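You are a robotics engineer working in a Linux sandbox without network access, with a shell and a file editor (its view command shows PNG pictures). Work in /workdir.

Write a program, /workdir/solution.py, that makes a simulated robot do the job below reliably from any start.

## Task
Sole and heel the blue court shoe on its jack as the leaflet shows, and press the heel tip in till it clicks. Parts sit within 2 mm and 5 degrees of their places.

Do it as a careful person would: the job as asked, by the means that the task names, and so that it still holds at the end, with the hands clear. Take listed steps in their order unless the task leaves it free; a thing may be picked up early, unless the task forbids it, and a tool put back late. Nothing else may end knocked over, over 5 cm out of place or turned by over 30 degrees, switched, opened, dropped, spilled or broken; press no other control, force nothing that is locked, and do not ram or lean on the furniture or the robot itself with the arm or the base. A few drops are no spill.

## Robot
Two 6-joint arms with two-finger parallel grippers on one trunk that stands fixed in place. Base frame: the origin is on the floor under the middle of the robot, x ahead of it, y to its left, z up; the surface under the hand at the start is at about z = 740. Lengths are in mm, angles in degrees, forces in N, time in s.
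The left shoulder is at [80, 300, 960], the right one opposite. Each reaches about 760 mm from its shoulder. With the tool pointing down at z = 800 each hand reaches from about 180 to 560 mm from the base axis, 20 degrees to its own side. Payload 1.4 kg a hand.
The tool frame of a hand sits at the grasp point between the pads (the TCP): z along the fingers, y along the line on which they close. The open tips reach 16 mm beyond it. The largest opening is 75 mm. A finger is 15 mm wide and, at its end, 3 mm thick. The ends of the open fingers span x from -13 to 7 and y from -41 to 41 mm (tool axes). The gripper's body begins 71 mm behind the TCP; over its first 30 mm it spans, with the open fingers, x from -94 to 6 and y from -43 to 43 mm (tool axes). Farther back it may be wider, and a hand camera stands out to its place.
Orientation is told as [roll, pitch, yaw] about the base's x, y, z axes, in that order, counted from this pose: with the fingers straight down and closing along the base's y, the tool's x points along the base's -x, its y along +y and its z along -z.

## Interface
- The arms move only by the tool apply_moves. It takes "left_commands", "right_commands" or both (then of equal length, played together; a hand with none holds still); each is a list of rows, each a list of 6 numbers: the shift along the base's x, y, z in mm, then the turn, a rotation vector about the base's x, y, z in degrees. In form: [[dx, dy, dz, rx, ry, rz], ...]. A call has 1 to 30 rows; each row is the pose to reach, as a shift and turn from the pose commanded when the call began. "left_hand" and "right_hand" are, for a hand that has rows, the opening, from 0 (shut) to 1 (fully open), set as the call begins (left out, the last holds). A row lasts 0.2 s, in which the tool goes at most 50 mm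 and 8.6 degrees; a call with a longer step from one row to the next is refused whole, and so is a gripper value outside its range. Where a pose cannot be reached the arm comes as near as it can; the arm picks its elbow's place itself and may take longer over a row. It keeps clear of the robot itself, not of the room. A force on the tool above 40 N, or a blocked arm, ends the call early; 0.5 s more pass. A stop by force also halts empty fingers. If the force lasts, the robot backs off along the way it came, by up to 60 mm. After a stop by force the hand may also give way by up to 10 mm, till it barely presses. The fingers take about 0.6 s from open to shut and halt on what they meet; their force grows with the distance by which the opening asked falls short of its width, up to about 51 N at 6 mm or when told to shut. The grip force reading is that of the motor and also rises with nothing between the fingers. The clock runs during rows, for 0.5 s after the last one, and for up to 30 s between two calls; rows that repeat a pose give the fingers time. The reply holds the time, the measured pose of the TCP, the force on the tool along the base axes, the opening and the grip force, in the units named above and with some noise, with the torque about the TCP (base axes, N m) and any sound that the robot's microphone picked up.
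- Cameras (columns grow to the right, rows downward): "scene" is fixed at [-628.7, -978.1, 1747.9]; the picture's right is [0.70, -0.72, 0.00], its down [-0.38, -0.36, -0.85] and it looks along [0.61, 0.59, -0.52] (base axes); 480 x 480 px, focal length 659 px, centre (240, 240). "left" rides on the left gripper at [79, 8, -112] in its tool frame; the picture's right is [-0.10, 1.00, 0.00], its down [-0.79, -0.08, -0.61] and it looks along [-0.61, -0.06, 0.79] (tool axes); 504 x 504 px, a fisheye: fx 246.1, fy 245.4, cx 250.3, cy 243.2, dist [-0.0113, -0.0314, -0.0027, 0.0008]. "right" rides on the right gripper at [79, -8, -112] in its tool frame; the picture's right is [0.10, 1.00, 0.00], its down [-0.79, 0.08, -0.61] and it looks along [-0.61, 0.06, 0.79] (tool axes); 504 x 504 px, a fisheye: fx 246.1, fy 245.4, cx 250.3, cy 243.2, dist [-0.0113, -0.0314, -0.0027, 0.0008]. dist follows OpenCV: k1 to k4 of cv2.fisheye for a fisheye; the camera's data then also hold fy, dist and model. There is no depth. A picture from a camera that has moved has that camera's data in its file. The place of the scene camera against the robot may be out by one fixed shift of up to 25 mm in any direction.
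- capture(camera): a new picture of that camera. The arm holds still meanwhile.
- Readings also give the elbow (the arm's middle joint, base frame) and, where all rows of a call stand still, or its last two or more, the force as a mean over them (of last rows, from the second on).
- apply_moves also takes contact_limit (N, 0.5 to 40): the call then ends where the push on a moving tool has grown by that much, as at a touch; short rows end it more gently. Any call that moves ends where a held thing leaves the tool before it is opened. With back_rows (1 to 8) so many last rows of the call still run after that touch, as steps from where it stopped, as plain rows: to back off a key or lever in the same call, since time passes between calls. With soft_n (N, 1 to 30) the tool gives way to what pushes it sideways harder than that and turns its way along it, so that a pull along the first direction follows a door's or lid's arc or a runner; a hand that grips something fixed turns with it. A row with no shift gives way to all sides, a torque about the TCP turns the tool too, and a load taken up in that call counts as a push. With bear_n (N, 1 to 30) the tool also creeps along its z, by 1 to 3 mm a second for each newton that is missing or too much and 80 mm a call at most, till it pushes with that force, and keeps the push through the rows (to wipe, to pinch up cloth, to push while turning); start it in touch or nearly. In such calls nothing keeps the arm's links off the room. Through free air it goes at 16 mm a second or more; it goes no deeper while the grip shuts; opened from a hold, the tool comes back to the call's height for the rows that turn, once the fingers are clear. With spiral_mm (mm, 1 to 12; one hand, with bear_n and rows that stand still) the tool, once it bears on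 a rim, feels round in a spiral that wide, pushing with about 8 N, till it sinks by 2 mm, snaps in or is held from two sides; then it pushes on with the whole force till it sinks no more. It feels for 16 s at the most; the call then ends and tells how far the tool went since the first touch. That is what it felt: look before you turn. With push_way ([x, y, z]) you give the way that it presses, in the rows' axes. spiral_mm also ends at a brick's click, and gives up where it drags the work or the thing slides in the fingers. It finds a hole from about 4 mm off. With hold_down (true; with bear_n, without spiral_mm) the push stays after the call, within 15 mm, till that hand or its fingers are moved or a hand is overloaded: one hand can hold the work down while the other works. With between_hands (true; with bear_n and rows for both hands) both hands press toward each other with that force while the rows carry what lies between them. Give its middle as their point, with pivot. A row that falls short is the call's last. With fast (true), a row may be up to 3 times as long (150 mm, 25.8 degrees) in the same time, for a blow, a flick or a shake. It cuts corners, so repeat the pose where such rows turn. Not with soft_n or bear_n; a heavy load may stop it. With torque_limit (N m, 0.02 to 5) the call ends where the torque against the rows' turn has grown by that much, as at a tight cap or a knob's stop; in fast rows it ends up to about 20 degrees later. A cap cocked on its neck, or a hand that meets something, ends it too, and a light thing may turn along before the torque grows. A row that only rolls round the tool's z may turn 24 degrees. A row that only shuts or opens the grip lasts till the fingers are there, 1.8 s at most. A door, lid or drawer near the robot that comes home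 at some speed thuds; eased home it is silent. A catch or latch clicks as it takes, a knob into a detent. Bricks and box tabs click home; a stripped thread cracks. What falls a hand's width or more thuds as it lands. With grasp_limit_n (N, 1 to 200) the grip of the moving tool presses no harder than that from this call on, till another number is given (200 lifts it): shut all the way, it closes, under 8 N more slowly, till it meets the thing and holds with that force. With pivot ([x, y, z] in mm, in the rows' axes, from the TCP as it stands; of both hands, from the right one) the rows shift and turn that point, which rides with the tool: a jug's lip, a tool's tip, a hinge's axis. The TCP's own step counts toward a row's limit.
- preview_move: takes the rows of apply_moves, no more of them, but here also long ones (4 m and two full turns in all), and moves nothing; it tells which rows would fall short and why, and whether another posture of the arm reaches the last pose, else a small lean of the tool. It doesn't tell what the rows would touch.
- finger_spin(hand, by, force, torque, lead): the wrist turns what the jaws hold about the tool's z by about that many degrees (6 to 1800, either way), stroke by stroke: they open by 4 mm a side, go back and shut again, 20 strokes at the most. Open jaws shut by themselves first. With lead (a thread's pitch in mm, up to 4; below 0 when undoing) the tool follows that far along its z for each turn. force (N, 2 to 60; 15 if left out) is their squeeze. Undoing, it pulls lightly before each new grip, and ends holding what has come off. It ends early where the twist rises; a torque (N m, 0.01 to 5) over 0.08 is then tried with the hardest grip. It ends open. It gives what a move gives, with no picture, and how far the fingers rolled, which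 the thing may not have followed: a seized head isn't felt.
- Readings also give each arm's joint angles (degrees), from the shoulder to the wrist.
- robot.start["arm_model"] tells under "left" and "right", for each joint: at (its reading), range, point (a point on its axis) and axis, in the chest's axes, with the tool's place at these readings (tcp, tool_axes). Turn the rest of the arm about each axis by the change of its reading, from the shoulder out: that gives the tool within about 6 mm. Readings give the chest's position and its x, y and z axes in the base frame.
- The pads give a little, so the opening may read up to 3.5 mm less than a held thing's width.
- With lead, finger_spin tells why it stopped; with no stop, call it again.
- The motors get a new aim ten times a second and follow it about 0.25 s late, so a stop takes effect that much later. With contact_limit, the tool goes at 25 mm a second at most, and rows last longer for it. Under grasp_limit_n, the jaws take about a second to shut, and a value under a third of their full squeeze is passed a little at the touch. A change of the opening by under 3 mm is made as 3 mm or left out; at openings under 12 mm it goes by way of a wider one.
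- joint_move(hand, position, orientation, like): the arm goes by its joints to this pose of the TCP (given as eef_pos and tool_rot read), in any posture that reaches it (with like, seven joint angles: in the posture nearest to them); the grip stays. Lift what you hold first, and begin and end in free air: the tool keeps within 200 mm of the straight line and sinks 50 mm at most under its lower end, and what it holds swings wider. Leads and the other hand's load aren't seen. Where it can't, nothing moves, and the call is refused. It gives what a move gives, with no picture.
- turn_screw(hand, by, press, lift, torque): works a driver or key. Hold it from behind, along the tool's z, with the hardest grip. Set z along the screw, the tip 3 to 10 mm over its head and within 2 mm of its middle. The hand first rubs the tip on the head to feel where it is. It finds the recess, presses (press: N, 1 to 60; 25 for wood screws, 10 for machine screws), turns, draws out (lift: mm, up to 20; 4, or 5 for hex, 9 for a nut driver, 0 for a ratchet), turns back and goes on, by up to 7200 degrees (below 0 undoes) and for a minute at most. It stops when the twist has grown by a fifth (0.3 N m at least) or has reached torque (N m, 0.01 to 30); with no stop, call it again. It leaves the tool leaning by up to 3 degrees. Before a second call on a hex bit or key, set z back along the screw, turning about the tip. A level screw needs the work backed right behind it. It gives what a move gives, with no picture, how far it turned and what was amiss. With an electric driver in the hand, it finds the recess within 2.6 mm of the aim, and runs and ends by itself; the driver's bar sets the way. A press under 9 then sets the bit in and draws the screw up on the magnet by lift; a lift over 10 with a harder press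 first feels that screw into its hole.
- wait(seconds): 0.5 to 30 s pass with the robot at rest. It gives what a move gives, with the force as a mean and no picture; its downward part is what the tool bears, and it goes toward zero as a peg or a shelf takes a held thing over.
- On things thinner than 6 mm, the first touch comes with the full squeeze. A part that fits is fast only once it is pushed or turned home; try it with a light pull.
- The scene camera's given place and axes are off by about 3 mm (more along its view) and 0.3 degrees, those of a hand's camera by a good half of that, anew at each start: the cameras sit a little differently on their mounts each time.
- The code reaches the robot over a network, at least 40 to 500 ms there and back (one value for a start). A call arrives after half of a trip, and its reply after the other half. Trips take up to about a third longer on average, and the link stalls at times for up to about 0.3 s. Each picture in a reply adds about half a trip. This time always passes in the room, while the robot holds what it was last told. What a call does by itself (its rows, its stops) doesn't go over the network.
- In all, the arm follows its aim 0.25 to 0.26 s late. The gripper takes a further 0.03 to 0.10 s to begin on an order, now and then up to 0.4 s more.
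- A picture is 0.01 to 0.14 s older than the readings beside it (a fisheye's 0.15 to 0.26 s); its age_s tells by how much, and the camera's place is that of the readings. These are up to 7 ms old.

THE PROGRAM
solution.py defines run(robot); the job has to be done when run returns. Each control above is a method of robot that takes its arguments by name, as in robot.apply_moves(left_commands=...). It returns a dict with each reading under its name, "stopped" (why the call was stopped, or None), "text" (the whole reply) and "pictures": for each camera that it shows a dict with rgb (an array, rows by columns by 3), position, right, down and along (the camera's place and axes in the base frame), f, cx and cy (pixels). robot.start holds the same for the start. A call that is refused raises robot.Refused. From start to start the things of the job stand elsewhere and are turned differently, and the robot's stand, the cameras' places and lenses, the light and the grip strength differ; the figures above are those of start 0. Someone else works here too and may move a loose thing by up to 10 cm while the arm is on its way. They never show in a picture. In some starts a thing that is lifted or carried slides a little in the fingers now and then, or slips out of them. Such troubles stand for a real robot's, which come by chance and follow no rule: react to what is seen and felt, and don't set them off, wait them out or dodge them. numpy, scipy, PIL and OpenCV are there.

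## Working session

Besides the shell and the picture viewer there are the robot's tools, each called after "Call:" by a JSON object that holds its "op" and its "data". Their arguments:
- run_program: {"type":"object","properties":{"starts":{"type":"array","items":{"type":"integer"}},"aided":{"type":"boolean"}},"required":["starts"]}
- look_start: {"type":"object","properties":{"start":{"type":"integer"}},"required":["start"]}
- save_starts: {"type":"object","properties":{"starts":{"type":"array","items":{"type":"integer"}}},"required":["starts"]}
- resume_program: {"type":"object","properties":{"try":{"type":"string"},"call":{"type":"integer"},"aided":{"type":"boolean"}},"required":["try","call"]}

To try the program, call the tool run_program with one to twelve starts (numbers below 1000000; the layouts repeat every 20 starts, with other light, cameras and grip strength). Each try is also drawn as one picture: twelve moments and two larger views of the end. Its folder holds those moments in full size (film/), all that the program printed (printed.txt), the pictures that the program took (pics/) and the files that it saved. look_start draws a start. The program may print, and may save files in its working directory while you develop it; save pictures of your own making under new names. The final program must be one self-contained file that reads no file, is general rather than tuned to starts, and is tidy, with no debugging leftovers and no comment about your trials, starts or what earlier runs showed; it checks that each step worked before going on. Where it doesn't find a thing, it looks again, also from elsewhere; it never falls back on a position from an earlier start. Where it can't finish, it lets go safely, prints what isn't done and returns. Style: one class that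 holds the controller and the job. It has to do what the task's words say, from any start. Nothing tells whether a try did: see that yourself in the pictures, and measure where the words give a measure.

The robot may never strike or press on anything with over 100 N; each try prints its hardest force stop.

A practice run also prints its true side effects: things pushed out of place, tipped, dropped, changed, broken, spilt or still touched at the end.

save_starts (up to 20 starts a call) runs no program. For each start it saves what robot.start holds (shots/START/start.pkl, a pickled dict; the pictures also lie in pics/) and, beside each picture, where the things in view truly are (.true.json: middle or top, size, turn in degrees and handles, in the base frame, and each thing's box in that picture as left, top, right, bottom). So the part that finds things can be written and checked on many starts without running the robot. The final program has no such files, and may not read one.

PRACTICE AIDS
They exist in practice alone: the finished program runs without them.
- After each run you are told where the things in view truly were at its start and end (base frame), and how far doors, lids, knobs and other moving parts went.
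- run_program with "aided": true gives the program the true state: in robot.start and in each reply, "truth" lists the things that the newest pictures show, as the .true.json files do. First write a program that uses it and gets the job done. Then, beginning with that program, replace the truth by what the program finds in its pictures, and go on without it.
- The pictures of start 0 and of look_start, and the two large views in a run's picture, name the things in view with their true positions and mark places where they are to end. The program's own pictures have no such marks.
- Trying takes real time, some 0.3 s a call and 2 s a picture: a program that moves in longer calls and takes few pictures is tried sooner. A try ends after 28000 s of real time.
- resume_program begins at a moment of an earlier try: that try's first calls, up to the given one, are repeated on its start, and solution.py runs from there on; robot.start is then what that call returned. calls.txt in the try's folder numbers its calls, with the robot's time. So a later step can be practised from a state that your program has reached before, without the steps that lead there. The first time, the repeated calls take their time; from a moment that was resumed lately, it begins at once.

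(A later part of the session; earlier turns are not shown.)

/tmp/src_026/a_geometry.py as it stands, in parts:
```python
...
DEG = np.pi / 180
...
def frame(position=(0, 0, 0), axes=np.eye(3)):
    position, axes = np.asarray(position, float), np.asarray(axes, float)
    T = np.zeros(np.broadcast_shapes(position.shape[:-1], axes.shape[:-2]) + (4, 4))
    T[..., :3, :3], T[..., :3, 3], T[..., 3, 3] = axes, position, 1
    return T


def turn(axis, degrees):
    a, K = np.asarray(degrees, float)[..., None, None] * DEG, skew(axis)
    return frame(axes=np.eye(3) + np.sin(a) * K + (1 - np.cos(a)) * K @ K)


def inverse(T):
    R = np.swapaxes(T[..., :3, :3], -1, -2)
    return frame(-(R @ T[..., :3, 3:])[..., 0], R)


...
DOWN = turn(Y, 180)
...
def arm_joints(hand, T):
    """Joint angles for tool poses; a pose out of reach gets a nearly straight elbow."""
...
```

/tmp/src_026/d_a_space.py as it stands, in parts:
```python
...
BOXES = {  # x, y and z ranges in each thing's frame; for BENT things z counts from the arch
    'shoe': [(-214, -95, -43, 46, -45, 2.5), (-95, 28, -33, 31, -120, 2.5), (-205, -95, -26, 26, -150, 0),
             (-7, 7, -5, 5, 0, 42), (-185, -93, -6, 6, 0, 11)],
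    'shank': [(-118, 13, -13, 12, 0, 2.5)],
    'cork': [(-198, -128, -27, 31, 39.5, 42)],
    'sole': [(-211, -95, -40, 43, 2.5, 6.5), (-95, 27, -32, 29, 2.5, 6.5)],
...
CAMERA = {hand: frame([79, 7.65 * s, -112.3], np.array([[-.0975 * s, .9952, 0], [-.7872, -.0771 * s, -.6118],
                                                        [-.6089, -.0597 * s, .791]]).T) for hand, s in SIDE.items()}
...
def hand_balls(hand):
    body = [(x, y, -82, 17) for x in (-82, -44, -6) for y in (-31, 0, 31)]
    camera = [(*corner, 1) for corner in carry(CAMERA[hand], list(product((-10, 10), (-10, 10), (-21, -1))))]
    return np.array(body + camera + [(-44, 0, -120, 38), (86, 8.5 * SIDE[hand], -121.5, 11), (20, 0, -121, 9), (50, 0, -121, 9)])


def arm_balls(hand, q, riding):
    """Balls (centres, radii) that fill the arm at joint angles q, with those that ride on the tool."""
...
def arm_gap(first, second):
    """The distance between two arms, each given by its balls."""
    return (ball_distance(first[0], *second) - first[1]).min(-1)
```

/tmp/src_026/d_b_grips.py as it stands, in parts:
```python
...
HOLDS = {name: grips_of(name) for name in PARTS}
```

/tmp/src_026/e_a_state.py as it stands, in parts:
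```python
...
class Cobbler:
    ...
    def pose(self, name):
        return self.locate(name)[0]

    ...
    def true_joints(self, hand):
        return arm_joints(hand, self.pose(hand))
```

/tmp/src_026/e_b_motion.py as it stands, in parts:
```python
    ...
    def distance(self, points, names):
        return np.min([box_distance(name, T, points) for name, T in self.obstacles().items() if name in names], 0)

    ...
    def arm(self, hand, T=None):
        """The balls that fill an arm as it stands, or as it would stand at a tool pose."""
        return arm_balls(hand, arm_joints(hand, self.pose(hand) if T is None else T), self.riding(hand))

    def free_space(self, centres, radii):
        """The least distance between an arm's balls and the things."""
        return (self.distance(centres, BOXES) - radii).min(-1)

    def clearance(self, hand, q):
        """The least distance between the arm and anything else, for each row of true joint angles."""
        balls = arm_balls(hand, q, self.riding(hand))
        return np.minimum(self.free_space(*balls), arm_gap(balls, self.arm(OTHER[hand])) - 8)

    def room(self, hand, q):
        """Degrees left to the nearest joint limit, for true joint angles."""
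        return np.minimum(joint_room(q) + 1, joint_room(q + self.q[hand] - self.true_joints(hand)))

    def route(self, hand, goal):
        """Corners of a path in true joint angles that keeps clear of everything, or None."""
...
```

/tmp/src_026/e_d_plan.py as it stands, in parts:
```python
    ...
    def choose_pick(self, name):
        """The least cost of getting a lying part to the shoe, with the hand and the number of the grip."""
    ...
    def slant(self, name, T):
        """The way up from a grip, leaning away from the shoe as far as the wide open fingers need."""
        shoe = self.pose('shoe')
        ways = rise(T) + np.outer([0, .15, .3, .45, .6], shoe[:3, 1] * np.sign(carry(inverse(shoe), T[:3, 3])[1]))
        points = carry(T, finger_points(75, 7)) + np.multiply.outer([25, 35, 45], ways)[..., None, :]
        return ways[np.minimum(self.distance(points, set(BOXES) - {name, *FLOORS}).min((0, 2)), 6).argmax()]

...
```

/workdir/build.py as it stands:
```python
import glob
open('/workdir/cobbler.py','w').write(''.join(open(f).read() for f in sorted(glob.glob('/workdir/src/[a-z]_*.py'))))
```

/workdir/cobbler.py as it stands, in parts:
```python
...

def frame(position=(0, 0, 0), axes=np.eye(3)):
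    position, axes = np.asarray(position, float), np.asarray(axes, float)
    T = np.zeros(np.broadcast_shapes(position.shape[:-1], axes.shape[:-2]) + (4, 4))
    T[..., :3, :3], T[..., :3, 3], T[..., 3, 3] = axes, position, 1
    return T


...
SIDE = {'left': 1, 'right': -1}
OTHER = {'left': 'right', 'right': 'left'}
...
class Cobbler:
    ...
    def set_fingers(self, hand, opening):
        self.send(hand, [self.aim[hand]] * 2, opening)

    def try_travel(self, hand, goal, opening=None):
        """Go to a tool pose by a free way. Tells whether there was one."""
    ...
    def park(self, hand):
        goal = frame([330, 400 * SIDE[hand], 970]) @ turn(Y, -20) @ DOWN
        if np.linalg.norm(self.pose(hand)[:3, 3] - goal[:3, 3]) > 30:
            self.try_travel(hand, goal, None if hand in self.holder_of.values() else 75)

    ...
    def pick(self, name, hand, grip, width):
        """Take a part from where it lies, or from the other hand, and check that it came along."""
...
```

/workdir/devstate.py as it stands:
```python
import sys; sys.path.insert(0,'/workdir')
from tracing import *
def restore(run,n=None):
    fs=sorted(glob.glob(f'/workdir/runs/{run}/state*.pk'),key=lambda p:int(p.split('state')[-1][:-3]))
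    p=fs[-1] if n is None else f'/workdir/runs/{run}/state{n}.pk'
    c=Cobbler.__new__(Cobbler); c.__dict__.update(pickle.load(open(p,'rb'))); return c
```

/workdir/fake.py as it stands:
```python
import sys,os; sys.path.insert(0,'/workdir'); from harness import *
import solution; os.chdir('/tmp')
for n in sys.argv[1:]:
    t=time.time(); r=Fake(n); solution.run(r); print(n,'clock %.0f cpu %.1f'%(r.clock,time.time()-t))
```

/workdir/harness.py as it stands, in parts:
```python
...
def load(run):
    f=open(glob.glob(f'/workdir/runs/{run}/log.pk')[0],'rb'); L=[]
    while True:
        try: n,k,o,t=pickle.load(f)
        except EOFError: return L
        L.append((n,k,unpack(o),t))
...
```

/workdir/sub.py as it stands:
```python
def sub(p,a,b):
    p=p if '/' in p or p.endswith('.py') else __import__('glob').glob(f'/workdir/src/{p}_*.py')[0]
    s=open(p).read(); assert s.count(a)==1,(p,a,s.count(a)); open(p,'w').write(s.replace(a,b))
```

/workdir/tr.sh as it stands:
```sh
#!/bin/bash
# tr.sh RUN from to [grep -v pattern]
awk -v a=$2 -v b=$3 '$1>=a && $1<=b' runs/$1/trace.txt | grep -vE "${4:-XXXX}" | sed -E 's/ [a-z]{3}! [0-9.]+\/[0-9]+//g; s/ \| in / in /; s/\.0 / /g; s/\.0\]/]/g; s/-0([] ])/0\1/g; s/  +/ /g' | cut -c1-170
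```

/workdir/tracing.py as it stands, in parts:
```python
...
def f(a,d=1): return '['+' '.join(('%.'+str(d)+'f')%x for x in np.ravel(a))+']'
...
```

```bash
cd /workdir; ./tr.sh 027_start319 135 150; ./tr.sh 027_start319 308 345; cat > /tmp/z.py <<'E'
import sys; sys.path.insert(0,'/workdir')
from devstate import *
c=restore('027_start319',135); name='sole'
cost,hand,k=c.choose_pick(name); T=c.pose(name)@HOLDS[name].poses[k]
for l in (45,33,25,10,0):
    P=frame(l*c.slant(name,T))@T; q=arm_joints(hand,P); b=arm_balls(hand,q,hand_balls(hand))
    print(hand,l,f(q/DEG,0),'room',c.room(hand,q),'free',f(c.distance(b[0],BOXES)-b[1],0))
E
timeout 300 python3 /tmp/z.py
```

```text
135 look r sho 0.83/188 cor 0.93/143 | at [299 -38 885] t1 h0 off [0.1 -0.2 0 0.1 0.2 0] r[-0.7 0 0.6] | T [303 -29 885] t1 h1
135 ADVANCE cork
135 MOUNT sole clock 266 real 365
135 ADVANCE sole
136 travel l [330 400 970] miss [-1 -1 -2] 0.0s
136 PICK sole right way [0.22 0.03 -0.98] close [-0.04 1.00 0.02] at [-62 -4 19] width 54.7
137 travel r [386 96 834] miss [-3 2 4] 0.5s
138 look r sho 0.56/73 sol 0.93/287 | at [360 104 781] t0 h-6 | T [360 114 782] t0 h-5
139 glide r [-1.3 -0.9 0.2]
140 look r sol 0.93/280 | at [360 104 781] t0 h-6 | T [360 114 782] t0 h-5
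141 fingers r 65.7 -> 66 0.0
142 glide r [-0.6 -1.3 -2]
143 look r sol 0.91/267 | at [360 104 781] t0 h-6 | T [360 114 782] t0 h-5
144 glide r [0.6 -0.1 0]
145 look r sol 0.92/263 | at [360 104 781] t0 h-6 | T [360 114 782] t0 h-5
146 fingers r 0 -> 54 54.8
147 slide r [0 -0.5 35] miss [-1.7 -1.7 -5.7] F [0 -1 -1]
148 look r sho 0.54/52 sol 0.92/260 in [-0.7 0.6 0.6] [0 0 -2] | T [358 111 811] t0 h-7
148 ADVANCE sole
148 FIT sole shoe
149 travel r [400 -43 939] miss [0 0 -7] 1.0s
150 look r sol 0.90/260 in [-0.7 0.6 0.7] [0 0 -2] off [-0.3 -0.2 57 -0.1 1.1 57.9] r[-0.8 0.3 -0.3] | T [375 -28 926] t1 h0
308 travel r [365 -330 806] miss [-1 2 -2] 0.0s
309 look r | | T [332 -314 748] t34 h110
309 identify tip score 0.75/308 at [324 -327 753] t35 h109 4.7s
310 look r tip 0.92/80 | at [324 -327 753] t35 h109 | T [332 -314 748] t34 h110
310 ADVANCE tip
310 PICK tip right way [-0.26 0.00 -0.97] close [-0.00 -1.00 0.00] at [-8 0 49] width 34.9
311 travel r [328 -338 809] miss [-1 0 1] 0.5s
312 look r tip 0.83/66 | at [324 -327 753] t35 h109 | T [332 -314 748] t34 h110
313 glide r [-4.1 0.6 -1.4]
314 look r tip 0.89/73 | at [324 -327 753] t35 h109 | T [332 -314 748] t34 h110
315 fingers r 45.9 -> 46 0.2
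316 glide r [-1.1 0.1 0]
317 look r tip 0.92/76 | at [324 -327 753] t35 h109 | T [332 -314 748] t34 h110
318 glide r [0.5 -0.3 0.2]
319 look r tip 0.83/78 | at [324 -327 753] t35 h109 | T [332 -314 748] t34 h110
320 fingers r 0 -> 31.8 55.1
321 slide r [-0.3 -0.1 35] miss [-0.3 -0.5 -1.1] F [0 0 0]
322 look r tip 0.77/60 in [-0.3 -0.1 0.2] [0 2 1] | T [332 -314 782] t34 h110
322 ADVANCE tip
322 FIT tip holder
323 travel r [279 -229 820] miss [-3 1 -1] 0.7s
324 look r tip 0.65/59 in [-0.2 -0.1 -0.1] [0 2 1] | T [280 -216 798] t2 h116
325 glide r [-3.1 -0.9 -1.5]
326 look r tip 0.63/57 in [-0.1 -0.2 -0.3] [0 2 1] | T [280 -217 786] t2 h116
327 slide r [3.2 0.8 -5.3] miss [-1.1 -0.2 -0.5] F [-1 0 0]
328 look r tip 0.66/56 in [0 -0.2 -0.5] [0 2 1] | T [283 -217 781] t1 h116
328 THREAD tip
329 glide r [-1.1 -0.4 0]
330 glide r [-0.6 0.5 0]
331 glide r [-0.3 0.3 -0.7]
332 look r tip 0.67/55 in [0.1 -0.3 -0.8] [0 2 1] | T [283 -216 776] t1 h116
333 slide r [0.6 0.1 -7] miss [-1.3 -0.1 4.8] F [-2 -1 8]
334 look r tip 0.66/54 in [0.2 -0.3 -1] [0 2 1] | T [282 -216 774] t1 h116
335 push [276.4 -229.5 791.6] F [1 1 0] 31.8
336 push [274.3 -229.5 789.3] F [1 0 2] 31.8
337 look r tip 0.63/54 in [0.3 -0.4 -1.2] [1 2 1] | T [281 -217 768] t1 h115
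338 slide r [3.8 1.3 -7.3] miss [-0.9 -0.7 1.6] F [-2 1 3]
339 look r tip 0.65/53 in [0.4 -0.4 -1.4] [1 2 1] | T [281 -216 763] t2 h116
339 RELEASE tip
340 fingers r 42.8 -> 42.8 0.1
341 slide r [0 0 35] miss [-0.4 0.1 0.5] F [-1 1 -1]
342 look r tip 0.94/74 | at [276 -225 766] t0 h114 | T [282 -216 762] t0 h116
342 ADVANCE tip
342 PICK tip right way [0.26 0.00 -0.97] close [0.00 1.00 0.00] at [-6 0 49] width 34.9
343 travel r [279 -233 827] miss [2 -2 2] 0.5s
344 look r tip 0.88/69 | at [275 -224 768] t0 h114 | T [282 -216 762] t0 h116
345 glide r [-2.9 -1 -1.7]
right 45 [50 62 43 67 9 53] room 12.121467504532523 free [89 115 122 79 101 122 56 83 104 87 82 96 89 104 100 113 107 100 87 101 98 68 111 138 166 169 175 127 159 179]
right 33 [50 62 46 64 9 53] room 14.279539963674907 free [84 107 116 71 95 111 49 78 92 81 78 89 84 100 97 107 102 91 82 95 93 68 111 136 163 160 165 118 153 173]
right 25 [50 62 47 63 9 53] room 15.521639123985834 free [78 103 112 66 91 104 46 76 84 79 76 85 81 98 95 103 100 86 79 91 90 67 110 135 160 153 158 112 149 169]
right 10 [50 63 49 60 9 53] room 17.487342980617306 free [69 96 104 59 85 91 43 69 69 75 75 80 77 91 80 99 95 77 76 86 86 67 109 133 151 142 145 100 141 161]
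right 0 [50 64 50 58 9 53] room 18.56328251020224 free [64 92 99 56 83 83 42 60 60 74 70 77 76 83 70 97 85 71 74 84 84 66 108 132 144 134 137 93 136 156]
```

```bash
cd /workdir; cat devstate.py; cat src/e_c_find.py; cat > /tmp/z.py <<'E'
import sys,json,glob; sys.path.insert(0,'/workdir')
from devstate import *
c=restore('027_start319',135)
run='026_start319'
caps=[int(l.split()[0]) for l in open(f'/workdir/runs/{run}/calls.txt') if 'capture' in l]
P=sorted(p for p in glob.glob(f'/workdir/runs/{run}/pics/*.json') if '/000_' not in p)
def setq(n,hand):
    j=json.load(open(P[caps.index(n)])); T=frame(j['position'],np.array([j['right'],j['down'],j['along']]).T)@inverse(CAMERA[hand]); c.q[hand]=arm_joints(hand,T); print(hand,f(T[:3,3]),f(c.q[hand]/DEG,0))
setq(134,'left'); setq(135,'right')
goal = frame([330, 400, 970]) @ turn(Y, -20) @ DOWN
print('clear',c.clearance('left',c.true_joints('left')), c.free_space(*c.arm('left')), arm_gap(c.arm('left'),c.arm('right')))
for i in range(8): r=c.route('left',arm_joints('left',goal)); print(None if r is None else len(r),end=' ')
print()
setq(137,'right'); print('gap',arm_gap(c.arm('left'),c.arm('right')),[arm_gap(c.arm('left'),c.arm('right',frame(-d*Z)@c.pose('right'))) for d in (10,20,30,45)])
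E
timeout 500 python3 /tmp/z.py
```

```text
import sys; sys.path.insert(0,'/workdir')
from tracing import *
def restore(run,n=None):
    fs=sorted(glob.glob(f'/workdir/runs/{run}/state*.pk'),key=lambda p:int(p.split('state')[-1][:-3]))
    p=fs[-1] if n is None else f'/workdir/runs/{run}/state{n}.pk'
    c=Cobbler.__new__(Cobbler); c.__dict__.update(pickle.load(open(p,'rb'))); return c

    # ------------------------------------------------------------ finding things

    def find_shoe(self):
        target = middle = np.array([450, 20, 865.])
        for hand, way in [('left', (.25, -.15, -1)), ('right', (.25, .15, -1)), ('left', (.5, -.5, -1)), ('right', (.5, .5, -1))] * 2:
            fit = self.view(hand, target, way, 290) and self.detect(self.views[-1:], 'shoe', middle, (190, 230), True)
            if fit and fit.score > .5:
                target = carry(fit.pose, MESH['shoe'].middle)
                fit = search(self.views[-1], 'shoe', fit.pose, doubt_about('shoe', fit.pose, 2, 2), self.random)
                if fit.quality > .7 and fit.points > 190:
                    break
            self.park(hand)
        else:
            raise RuntimeError('the shoe is not to be seen')
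        level = frame([*fit.pose[:2, 3], SEAT_HEIGHT]) @ turn(Z, heading(fit.pose))
        self.put('shoe', level, doubt_about('shoe', level, [30, 30, .01], [.01, .01, 5]))
        self.trust_fit(self.views[-1], hand, 'shoe', fit, doubt_about('shoe', np.eye(4), .5, .3))
        del self.fixtures['anything']
        floor = TABLE - SEAT_HEIGHT
        for name, T in (('bench', frame([-90, 0, floor])), ('leaflet', frame([31, 0, floor]) @ turn(Y, 31)),
                        ('rest', frame([-90, 190, -35])), ('board', frame([-90, -170, -60]))):
            self.fixtures[name] = self.pose('shoe') @ T
        return hand

    def accept(self, name, fit):
        self.put(name, fit.pose, fit.doubt + doubt_about(name, fit.pose, 1, .7))

    def rest_level(self, name):
        """Where a thing is seen to lie level at the height of a known support, take that as exact."""
        T, middle = self.pose(name), MESH[name].middle
        for height in SUPPORTS[name]:
            if tilt(T) < 4 and abs(carry(T, middle)[2] - middle[2] - height) < 3:
                level = turn(Z, heading(T))
                level[:3, 3] = [*(carry(T, middle) - carry(level, middle))[:2], height]
                self.expect(name, level, [99, 99, .4], [.2, .2, 99])
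                if height == SUPPORTS[name][0]:
                    self.homes.setdefault(name, self.pose(name))
                return

    def survey_side(self, hand):
        """Find the things on one side of the shoe."""
        s, homes = SIDE[hand], {name: home for name, home in HOMES.items() if home[0][1] * SIDE[hand] > 0}
        middle, self.views = np.mean([home[0] for home in homes.values()], 0), []
        for shift, way in (((0, 0, 0), (.2, 0, -1)), ((-40, 0, 0), (.5, .4 * s, -1)), ((30, 0, 0), (.4, -.5 * s, -1)),
                           ((-30, 30 * s, 0), (0, -.2 * s, -1))):
            self.view(hand, carry(self.pose('shoe'), middle + shift), way, 210)
            for name, (place, reach, square) in homes.items():
                if name not in self.poses and len(self.views) > (0 if square else 2):
                    fit = self.detect(self.views, name, carry(self.pose('shoe'), place), reach, square)
                    if fit and fit.score > .58:
                        self.accept(name, fit)
        for name in homes:
            if name in self.poses:
                self.rest_level(name)

    def survey(self):
        """Find the shoe and the parts; seeing them from several sides also calibrates both arms."""
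        for hand in SIDE:
            self.observe_fingers(prepare(self.robot.start['pictures'][hand]), hand)
        first = self.find_shoe()
        for hand in (first, OTHER[first]):
            for way, distance in (((.2, -.3 * SIDE[hand], -1), 250), ((.3, -SIDE[hand], -1), 200), ((1, -.2 * SIDE[hand], -1), 210)):
                self.view(hand, carry(self.pose('shoe'), [MESH['shoe'].middle[0], 0, 20]), way, distance)
            self.survey_side(hand)
            self.park(hand)
        self.place_stands()

    def place_stands(self):
        for stand, offsets in STANDS.items():
            places = [np.r_[carry(T, MESH[name].middle + offsets[name])[:2], heading(T)] for name, T in self.homes.items() if name in offsets]
            x, y, angle = np.median(places, 0) if places else (*self.fixtures[stand][:2, 3], 0)
            self.fixtures[stand] = frame([x, y, TABLE + 8]) @ turn(Z, angle)

    def look_round(self, place, ways, distance, obstacle, pose):
        """Take pictures of a place with the nearer hand, keeping clear of what may stand there."""
        hand = 'left' if place[1] > .7 * self.pose('shoe')[1, 3] else 'right'
        self.fixtures[obstacle] = pose
        try:
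            self.park(OTHER[hand])
            return hand if sum(self.view(hand, place, way * np.array([1, SIDE[hand], 1]), distance) for way in ways) else None
        finally:
            del self.fixtures[obstacle]

    def recognise(self, name, guess, views):
        """The fit of a part near this guess, tried again while it is doubtful; None if it stays poor."""
        spot = carry(guess, MESH[name].middle)
        for _ in range(4):
            fit = self.identify(name, [(spot, views)], hints=[guess])
            guess = fit.pose
            if not .33 < fit.score < .6:
                break
        return fit if fit.score > .5 else None

    def confirm(self, name, guess):
        """Look closely from several sides where a part is thought to be. Tells whether it is there."""
        middle = carry(guess, MESH[name].middle)
        hand = self.look_round(middle, ((.1, 0, -1), (0, -.9, -1), (.9, 0, -1)), 110 + size_of(name) / 2.2, name, guess)
        fit = hand and self.recognise(name, guess, self.views[::-1][:4])
        if not fit:
            return False
        self.accept(name, fit)
        self.look(hand, name)
        self.rest_level(name)
        return True

    def find(self, name):
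        """Look for a part where it last was, then round there, then all over the bench. Tells whether it was found."""
        shoe, guess, self.views = self.pose('shoe'), self.poses.pop(name, None), []
        last = carry(shoe, HOMES[name][0]) if guess is None else carry(guess, MESH[name].middle)
        if guess is not None and self.distance(carry(guess, MESH[name].points), BOXES).min() < 12 and self.confirm(name, guess):
            return True
        tiles = carry(shoe, list(product((-170, -20), (-330, -190, -60, 60, 190, 330), (0,))))
        places = [np.r_[p[:2], TABLE + 13] for p in sorted([last, *tiles], key=lambda p: np.linalg.norm((p - last)[:2]))]
        for ways in (((.2, 0, -1), (.5, .5, -1), (.3, -.5, -1)), ((-.2, .2, -1), (.9, 0, -1), (0, -.9, -1))):
            blanks = []
            for place in places:
                self.views = []
                self.look_round(place, ways, 220, 'anything', frame([shoe[0, 3] - 90, shoe[1, 3], TABLE + 30]))
                for views in [self.views] * 2 * bool(self.views):
                    fit = self.detect(views, name, place, (125, 125), blanks=blanks)
                    if not fit or fit.score < .4:
                        break
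                    if self.confirm(name, fit.pose):
                        return True
                    blanks.append(carry(fit.pose, MESH[name].middle))
        return False

    def find_in_hand(self, name):
        """See afresh how a part sits in the fingers."""
        hand, self.views = self.holder_of[name], []
        for way in ((.2, SIDE[hand], -.3), (.7, SIDE[hand], -1)):
            self.view(OTHER[hand], self.middle(name), way, 130 + size_of(name) / 3)
        self.look(hand)
        fit = self.recognise(name, self.pose(name), self.views)
        if fit:
            self.accept(name, fit)
            self.hand_over(name, hand)
        self.inspect(name)
left [244.0 1.1 1000.7] [-60 -27 147 -10 -3 3]
right [315.3 -22.5 937.3] [40 32 74 75 -6 44]
clear 24.17825049742268 24.17825049742268 41.46436649679613
2 2 2 2 2 2 2 2 
right [382.3 114.8 843.4] [51 61 43 65 7 54]
gap 33.34357315367667 [np.float64(31.439334564237114), np.float64(28.350542716934996), np.float64(25.04877770390337), np.float64(20.885813761316513)]
```

```bash
cd /workdir; python3 - <<'E'
from sub import sub
sub('e_b',"""    def park(self, hand):
        goal = frame([330, 400 * SIDE[hand], 970]) @ turn(Y, -20) @ DOWN
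        if np.linalg.norm(self.pose(hand)[:3, 3] - goal[:3, 3]) > 30:
            self.try_travel(hand, goal, None if hand in self.holder_of.values() else 75)
""","""    def park(self, hand):
        \"\"\"Take a hand out to its own side. Tells whether it is there.\"\"\"
        goal = frame([330, 400 * SIDE[hand], 970]) @ turn(Y, -20) @ DOWN
        opening = None if hand in self.holder_of.values() else 75
        return np.linalg.norm(self.pose(hand)[:3, 3] - goal[:3, 3]) < 30 or self.try_travel(hand, goal, opening)

    def make_way_for(self, hand):
        \"\"\"Park the other hand; where that is hemmed in, this one withdraws first.\"\"\"
        if not self.park(OTHER[hand]):
            self.park(hand)
            self.park(OTHER[hand])
""")
sub('e_c',"            self.park(OTHER[hand])\n","            self.make_way_for(hand)\n")
sub('e_e',"""        self.park(OTHER[hand])
        self.set_fingers(hand, 0)
""","""        self.make_way_for(hand)
        self.set_fingers(hand, 0)
""")
sub('e_e',"""        self.park(OTHER[hand])
        return self.pick(""","""        self.make_way_for(hand)
        return self.pick(""")
sub('e_e',"""        self.park(OTHER[hand])
        if np.isfinite(costs.min()):""","""        self.make_way_for(hand)
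        if np.isfinite(costs.min()):""")
E
python3 build.py; grep -n "park(\|make_way" cobbler.py; grep -h "NO WAY" runs/02[1-7]*/trace.txt | wc -l;  grep  "NO WAY" runs/02[1-7]*/trace.txt | head -20
```

```text
1182:    def park(self, hand):
1188:    def make_way_for(self, hand):
1190:        if not self.park(OTHER[hand]):
1191:            self.park(hand)
1192:            self.park(OTHER[hand])
1312:            self.park(hand)
1365:            self.park(hand)
1379:            self.make_way_for(hand)
1656:        self.make_way_for(hand)
1675:        self.make_way_for(hand)
1701:        self.make_way_for(hand)
1816:            self.park(OTHER[hand])
1
runs/021_start72/trace.txt:562  travel l [455 16 941] NO WAY 2.5s
```

```bash
cd /workdir; sed -n 1,235p cobbler.py | cut -c1-150
```

```text
"""Sole and heel the court shoe: shank, cork, sole, tread, heel, plate and tip go on in the leaflet's order.

The hands' cameras are matched with edge models of the shoe and its parts. One Kalman filter holds the things' poses
together with the errors of the arms' readings, so every grip and every fit is steered by what is seen.
Lengths are in mm; joint angles are in radians, other angles mostly in degrees.
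"""
from contextlib import suppress
from functools import partial
from itertools import product
from types import SimpleNamespace as Record

import cv2
import numpy as np
from scipy import ndimage
from scipy.spatial.transform import Rotation

DEG = np.pi / 180
X, Y, Z = np.eye(3)


# ---------------------------------------------------------------- rigid poses (4 x 4, also in stacks)

def unit(v):
    return v / (np.linalg.norm(v, axis=-1, keepdims=True) + 1e-12)


def skew(v):
    return np.cross(np.eye(3), np.asarray(v, float)[..., None, :])


def frame(position=(0, 0, 0), axes=np.eye(3)):
    position, axes = np.asarray(position, float), np.asarray(axes, float)
    T = np.zeros(np.broadcast_shapes(position.shape[:-1], axes.shape[:-2]) + (4, 4))
    T[..., :3, :3], T[..., :3, 3], T[..., 3, 3] = axes, position, 1
    return T


def turn(axis, degrees):
    a, K = np.asarray(degrees, float)[..., None, None] * DEG, skew(axis)
    return frame(axes=np.eye(3) + np.sin(a) * K + (1 - np.cos(a)) * K @ K)


def inverse(T):
    R = np.swapaxes(T[..., :3, :3], -1, -2)
    return frame(-(R @ T[..., :3, 3:])[..., 0], R)


def carry(T, points):
    points = np.asarray(points, float)
    moved = np.atleast_2d(points) @ np.swapaxes(T[..., :3, :3], -1, -2) + T[..., None, :3, 3]
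    return moved[..., 0, :] if points.ndim == 1 else moved


def screw(twist):
    """The pose that a twist (shift, then rotation vector) leads to."""
    K, a = skew(twist[3:]), np.linalg.norm(twist[3:]) + 1e-9
    b, c = .5 * np.sinc(a / 2 / np.pi) ** 2, 1 / 6 - a * a / 120
    return frame((np.eye(3) + b * K + c * K @ K) @ twist[:3], np.eye(3) + np.sinc(a / np.pi) * K + b * K @ K)


def adjoint(T):
    R = T[:3, :3]
    return np.block([[R, skew(T[:3, 3]) @ R], [np.zeros((3, 3)), R]])


def rotation_vector(T):
    return Rotation.from_matrix(T[..., :3, :3]).as_rotvec() / DEG


def twist_of(T):
    return np.r_[T[:3, 3], rotation_vector(T) * DEG]


def tilt(T):
    return np.arccos(np.clip(T[..., 2, 2], -1, 1)) / DEG


def heading(T):
    return np.arctan2(T[..., 1, 0] - T[..., 0, 1], T[..., 0, 0] + T[..., 1, 1]) / DEG


def spread(shift, degrees):
    return np.r_[np.broadcast_to(shift, 3), np.broadcast_to(degrees, 3) * DEG]


# ---------------------------------------------------------------- the arms

SIDE = {'left': 1, 'right': -1}
OTHER = {'left': 'right', 'right': 'left'}
DOWN = turn(Y, 180)
LINKS = np.array([20, 264, 252.24, 74])
ELBOW_BEND = 13.76 * DEG
FLANGE = np.array([44, 0, 166.3])
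JOINT_LOW = np.array([-100, -60, 30, -85, -82, -114]) * DEG
JOINT_HIGH = np.array([100, 112, 163, 86, 82, 114]) * DEG
JOINT_SPARE = np.array([9, 5, 11, 1.5, 5, 3.5]) * DEG  # how far a move may go beyond these limits of a plan


def arm_chain(hand, q):
    """Tool pose, a point on each joint's axis and the axes, for joint angles q."""
    q1, q2, q3, q4, q5, q6 = np.moveaxis(q, -1, 0)
    swing = turn(Z, q1 / DEG)
    out, across = swing[..., :3, 0], swing[..., :3, 1]
    points = [np.array([60, 300 * SIDE[hand], 960]) + 0 * out]
    for length, a in zip(LINKS, (np.pi / 2 + 0 * q1, q2, q2 + q3 - ELBOW_BEND, q2 + q3 + q4)):
        points.append(points[-1] + length * (np.sin(a)[..., None] * out + np.cos(a)[..., None] * Z))
    wrist = swing @ turn(Y, (q2 + q3 + q4) / DEG - 180)
    T = wrist @ turn(X, -q5 / DEG) @ turn(Z, -q6 / DEG) @ DOWN
    T[..., :3, 3] = points[-1] + T[..., :3, :3] @ FLANGE
    axes = [Z + 0 * out, across, across, across, -wrist[..., :3, 0], T[..., :3, 2]]
    return T, np.stack(points + points[-1:], -2), np.stack(axes, -2)


def arm_joints(hand, T):
    """Joint angles for tool poses; a pose out of reach gets a nearly straight elbow."""
    w = T[..., :3, 3] - T[..., :3, :3] @ FLANGE - [60, 300 * SIDE[hand], 960]
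    q1 = np.arctan2(w[..., 1], w[..., 0])
    M = turn(Z, -q1 / DEG) @ T @ DOWN
    pitch = np.arctan2(M[..., 0, 2], M[..., 2, 2]) + np.pi
    r = np.hypot(w[..., 0], w[..., 1]) - LINKS[0] - LINKS[3] * np.sin(pitch)
    z = w[..., 2] - LINKS[3] * np.cos(pitch)
    a, b = LINKS[1:3]
    bend = np.arccos(np.clip((r * r + z * z - a * a - b * b) / (2 * a * b), -1, .995))
    q2 = np.arctan2(r, z) - np.arctan2(b * np.sin(bend), a + b * np.cos(bend))
    q3 = bend + ELBOW_BEND
    q5, q6 = np.arcsin(np.clip(M[..., 1, 2], -1, 1)), np.arctan2(-M[..., 1, 0], M[..., 1, 1])
    return np.stack([q1, q2, q3, pitch - q2 - q3, q5, q6], -1)


def joint_room(q):
    return np.minimum(q - JOINT_LOW, JOINT_HIGH - q).min(-1) / DEG


def joint_twists(points, axes):
    return np.c_[np.cross(points, axes), axes].T


def gravity_torques(T, points, axes):
    masses = ((points[1:3].mean(0), 1.4, 1), (points[2:4].mean(0), 1, 2), (points[4], .5, 3),
              (carry(T, [-44, 0, -110]), 1, 5))
    return sum((np.cross(c - points, -9.81e-3 * m * Z) * axes).sum(1) * (np.arange(6) <= k) for c, m, k in masses)


def read_joints(hand, reply):
    """Joint angles that agree best with both the joint and the position readings."""
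    s = -SIDE[hand]
    q = (np.delete(reply[hand + '_joint angles'], 2) - [0, 0, 0, 0, 90, 0]) * [s, 1, 1, 1, s, s] * DEG
    T, points, axes = arm_chain(hand, q)
    J = np.cross(axes, T[:3, 3] - points).T
    return q + J.T @ np.linalg.solve(J @ J.T + 5000 * np.eye(3), reply[hand + '_eef_pos'] - T[:3, 3])


# ---------------------------------------------------------------- shapes of the shoe and its parts
# Every part is given in its final place. The origin lies on the post's axis at the heel seat,
# x runs from the toe to the heel and z up.

ARCH = np.array([-126.85, -31.73, 39.4])  # x of both bends and the rise between them
PINS = np.array([  # x, y and top of the three locating pins
    (-182.05, 2.82, 50.55), (-148.03, 2.82, 50.71), (-95.99, -3.06, 34.39)])
PIN = np.array([1.97, 1.09, 1.53])  # radius, radius at the top, length of the taper
POST = np.array([  # half sizes, half sizes at the top, heights of chamfer and top, bore
    6.05, 4.07, 4.82, 3.19, 38.6, 41.81, 1.92])
HOLES = np.array([2.43, 6.3, 4.3])  # radius of a pin hole, half sizes of a slot
RIM = np.array([2.5])  # height of the rim round the insole
HEEL = np.array([  # D-shaped sections from the seat up; the last is also that of plate and tip
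    (-29.07, -13.86, 27.1, 28.04, 27.4, 0.78), (-24.51, -10.43, 23.35, 23.87, 23.28, 0.78),
    (-21.28, -8.4, 20.14, 20.48, 20.17, 0.77), (-18.86, -8.01, 17.69, 17.21, 17.96, 0.75),
    (-18.1, -10.1, 16.72, 17.45, 16.96, 0.76)])
TIP_PIN = np.array([1.54, 12, 1])  # radius, length, length of the point
TIP_BEVEL = .95
HOLDER = np.array([10.9, 10.9, 15.3, 2.34])  # half sizes, height, radius of the hole
INSOLE = np.array([  # outlines, counter-clockwise
    (-190, -8.8), (-185.6, -10.1), (-181.7, -12.1), (-178.4, -15), (-174.3, -16.6), (-169.9, -17.1), (-165.8, -17.9),
    (-161.7, -20), (-157.8, -21.6), (-153.9, -23.5), (-149.9, -23.2), (-145.6, -23.6), (-141.2, -23.9),
    (-137.4, -26), (-133.1, -27.5), (-128.9, -26.7), (-124.8, -25.2), (-120.4, -25.5), (-116, -26.1),
    (-111.8, -25.2), (-107.5, -24.3), (-103.5, -22.4), (-99.4, -21.9), (-95.3, -22.2), (-91.5, -20.6),
    (-87.6, -18.7), (-83.5, -17.3), (-79.2, -15.8), (-75.2, -16.7), (-71.1, -17.5), (-66.8, -16.3), (-62.7, -14.8),
    (-58.4, -14.3), (-54.2, -15.4), (-49.8, -15), (-45.6, -13.9), (-41.3, -13), (-37.1, -12.3), (-32.8, -13.1),
    (-28.5, -14.3), (-24.5, -13.9), (-20.2, -12.7), (-15.8, -12.7), (-11.4, -14), (-2.9, -12.1), (-5.5, -3),
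    (-10.5, -1.5), (-9, 2.4), (-4.1, 5.8), (-6.9, 11.1), (-11.8, 12.9), (-15.7, 14.2), (-20, 13.7), (-24.1, 12.4),
    (-28.4, 12.3), (-31.9, 12.9), (-36.3, 13.4), (-40.6, 12.8), (-44.6, 10.7), (-48.7, 10.1), (-53.1, 10.8),
    (-57.4, 10.5), (-61.8, 10.7), (-65.6, 8.8), (-69.8, 7.2), (-73.9, 7.9), (-78, 9.8), (-82.4, 9.9), (-86.7, 10.5),
    (-90.7, 12.1), (-94.6, 14.1), (-98.2, 16.7), (-102.1, 18.6), (-106.6, 19.1), (-110.6, 20.7), (-114.6, 22.2),
    (-118, 25.1), (-122.1, 26.8), (-126.5, 27), (-130.7, 26.4), (-134.8, 27.6), (-139, 28.6), (-143.3, 28.2),
    (-147.6, 27.3), (-151.8, 25.9), (-156.1, 26.4), (-160.4, 26.7), (-164.7, 26.2), (-168.9, 24.7), (-172.3, 22.3),
    (-176.4, 20.9), (-180.8, 21.7), (-185.1, 20.6), (-188.9, 18.2), (-192.1, 15.3), (-194.1, 11.4), (-194.4, 7),
    (-194.3, 2.6), (-194.4, -1.9), (-193.3, -6)])
UPPER = np.array([
    (-210.3, -9.9), (-208.5, -13.9), (-203.3, -20.8), (-197.7, -24.3), (-188.7, -27.6), (-178.9, -31.3),
    (-169, -34.5), (-159, -36.7), (-149, -38.6), (-139.1, -40.3), (-127, -40.7), (-118, -40), (-109, -38.4),
    (-99, -36.7), (-89, -34.2), (-79.1, -31.4), (-66, -30.6), (-52, -29.4), (-38, -27.8), (-22, -27.5), (-10, -27.8),
    (-0.2, -26.7), (7.6, -24.6), (15.4, -21.1), (21.6, -14.8), (25.4, -7), (26.4, 0), (25.5, 7), (21.7, 14.8),
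    (15.2, 20.9), (7.4, 24.3), (-0.2, 26.6), (-10, 27.7), (-22, 27.4), (-38, 26.1), (-51.9, 24.1), (-61.9, 23.1),
    (-70, 22.5), (-78.2, 23.1), (-89.1, 27.2), (-99.1, 31.4), (-109.1, 35.2), (-119.2, 38.9), (-127.2, 40.9),
    (-139, 42.1), (-149, 41.8), (-158.9, 41.2), (-168.8, 40.1), (-178.7, 38), (-188.6, 35.5), (-197.2, 33.2),
    (-203.4, 30), (-207.6, 24.6), (-210.2, 19.9)])
SOLE = np.array([
    (-210.6, -9.9), (-210.5, -14.9), (-204.9, -22.6), (-198.4, -25.9), (-189.3, -29.2), (-179.4, -32.7),
    (-169.3, -35.6), (-159.2, -37.8), (-149.1, -39.5), (-139.1, -41), (-127, -41), (-118, -40.1), (-109, -38.5),
    (-98.9, -36.7), (-89, -34.1), (-79, -31.7), (-66, -31.1), (-52, -29.8), (-38, -28.4), (-22, -27.9), (-10, -28.3),
    (0, -27.8), (7.9, -25.9), (16.5, -22.7), (23.7, -16), (26.8, -7.4), (26.6, 0), (26.8, 7.4), (23.6, 16),
    (16.5, 22.6), (7.9, 25.7), (0, 27.9), (-10, 28.2), (-22, 27.7), (-38, 26.2), (-52, 24.5), (-62, 23.6),
    (-70, 23.2), (-78.1, 23.6), (-89.2, 27), (-99.1, 31.1), (-109.3, 34.8), (-119.3, 38.5), (-127.1, 41.3),
    (-139, 42.6), (-149, 42.4), (-159, 41.9), (-169, 41), (-178.9, 39.2), (-188.7, 36.8), (-197.5, 34.7),
    (-204.5, 32.1), (-209.9, 25.9), (-210.7, 20)])
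SHANK = np.array([
    (-118.2, -6.8), (-114.6, -10.2), (-109.9, -11.5), (-95, -12.8), (-78, -13.8), (-60, -13), (-45, -11.5),
    (-32, -12.1), (-12, -12.2), (7.7, -12.3), (13.1, -6.9), (13.2, 7.1), (7.6, 12.2), (-12, 12.2), (-32, 11.4),
    (-44.8, 8.1), (-59.9, 6.1), (-78, 5.4), (-95, 6.4), (-111.9, 8.1), (-118.2, 5.3)])
CORK = np.array([
    (-199.1, -5.1), (-196.1, -10.8), (-190, -16), (-181.5, -19.6), (-171.4, -22.8), (-161.3, -25.2), (-151.4, -26.9),
    (-142.5, -28.3), (-136.5, -26.7), (-131.9, -21.5), (-130.1, -14.6), (-130.2, -4.7), (-130.2, 7.3),
    (-130.3, 17.1), (-133.5, 24.3), (-137.5, 28.3), (-143.5, 30.2), (-153.5, 29.7), (-164.5, 29.2), (-174.6, 27.6),
    (-185, 25.4), (-192.9, 21.9), (-199, 14.4), (-199.2, 4.3)])
TREAD = np.array([
    (-202.3, -4), (-200.5, -10.4), (-194.4, -17), (-186.2, -21.9), (-176.1, -25.5), (-165, -26.8), (-153, -27.3),
    (-144, -27.8), (-137.3, -25.9), (-132.1, -21.6), (-129.5, -14.4), (-129.7, -4.1), (-129.6, 7.9), (-130.5, 19),
    (-134.5, 24.8), (-138.5, 28), (-144.3, 30), (-153, 30.7), (-165, 31.5), (-176.3, 31.5), (-186.8, 28.8),
    (-195.9, 24), (-202.1, 15.8), (-202.2, 5.8)])
FACES = {'shank': (0, 2.5), 'cork': (0, 2.5), 'sole': (2.5, 6.5), 'tread': (6.5, 10), 'heel': (6.5, 38.3),
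         'plate': (38.3, 41.3), 'tip': (41.8, 49.7)}  # under and upper side; the first four lie on the arch
PARTS = list(FACES)
PLAIN, BOLD, MARK = range(3)
FINGER = np.array([  # z, near x, far x, then y of the four corners beyond half the opening
    (-58, 7.2, -67.9, 3.2, 25.7, 20, 4.2), (-11.4, 6, -29.6, .7, 7.6, 7, .8), (15.3, 6.2, -5.4, 0, 2.7, 2.6, -.1)])


def arch(x):
    return np.interp(x, ARCH[:2], [ARCH[2], 0.])


def ring(outline, z, arched=False):
    if not arched:
        return np.c_[outline, np.full(len(outline), z)]
    corners = []
```

```bash
cd /workdir; cp cobbler.py solution.py; timeout 300 python3 fake.py 3; python3 -m pyflakes solution.py 2>&1 | head
```

```text
Stopping: the shoe is not to be seen.
Not done: shank, cork, sole, tread, heel, plate, tip.
3 clock 61 cpu 22.6
python3.13: No module named pyflakes
```

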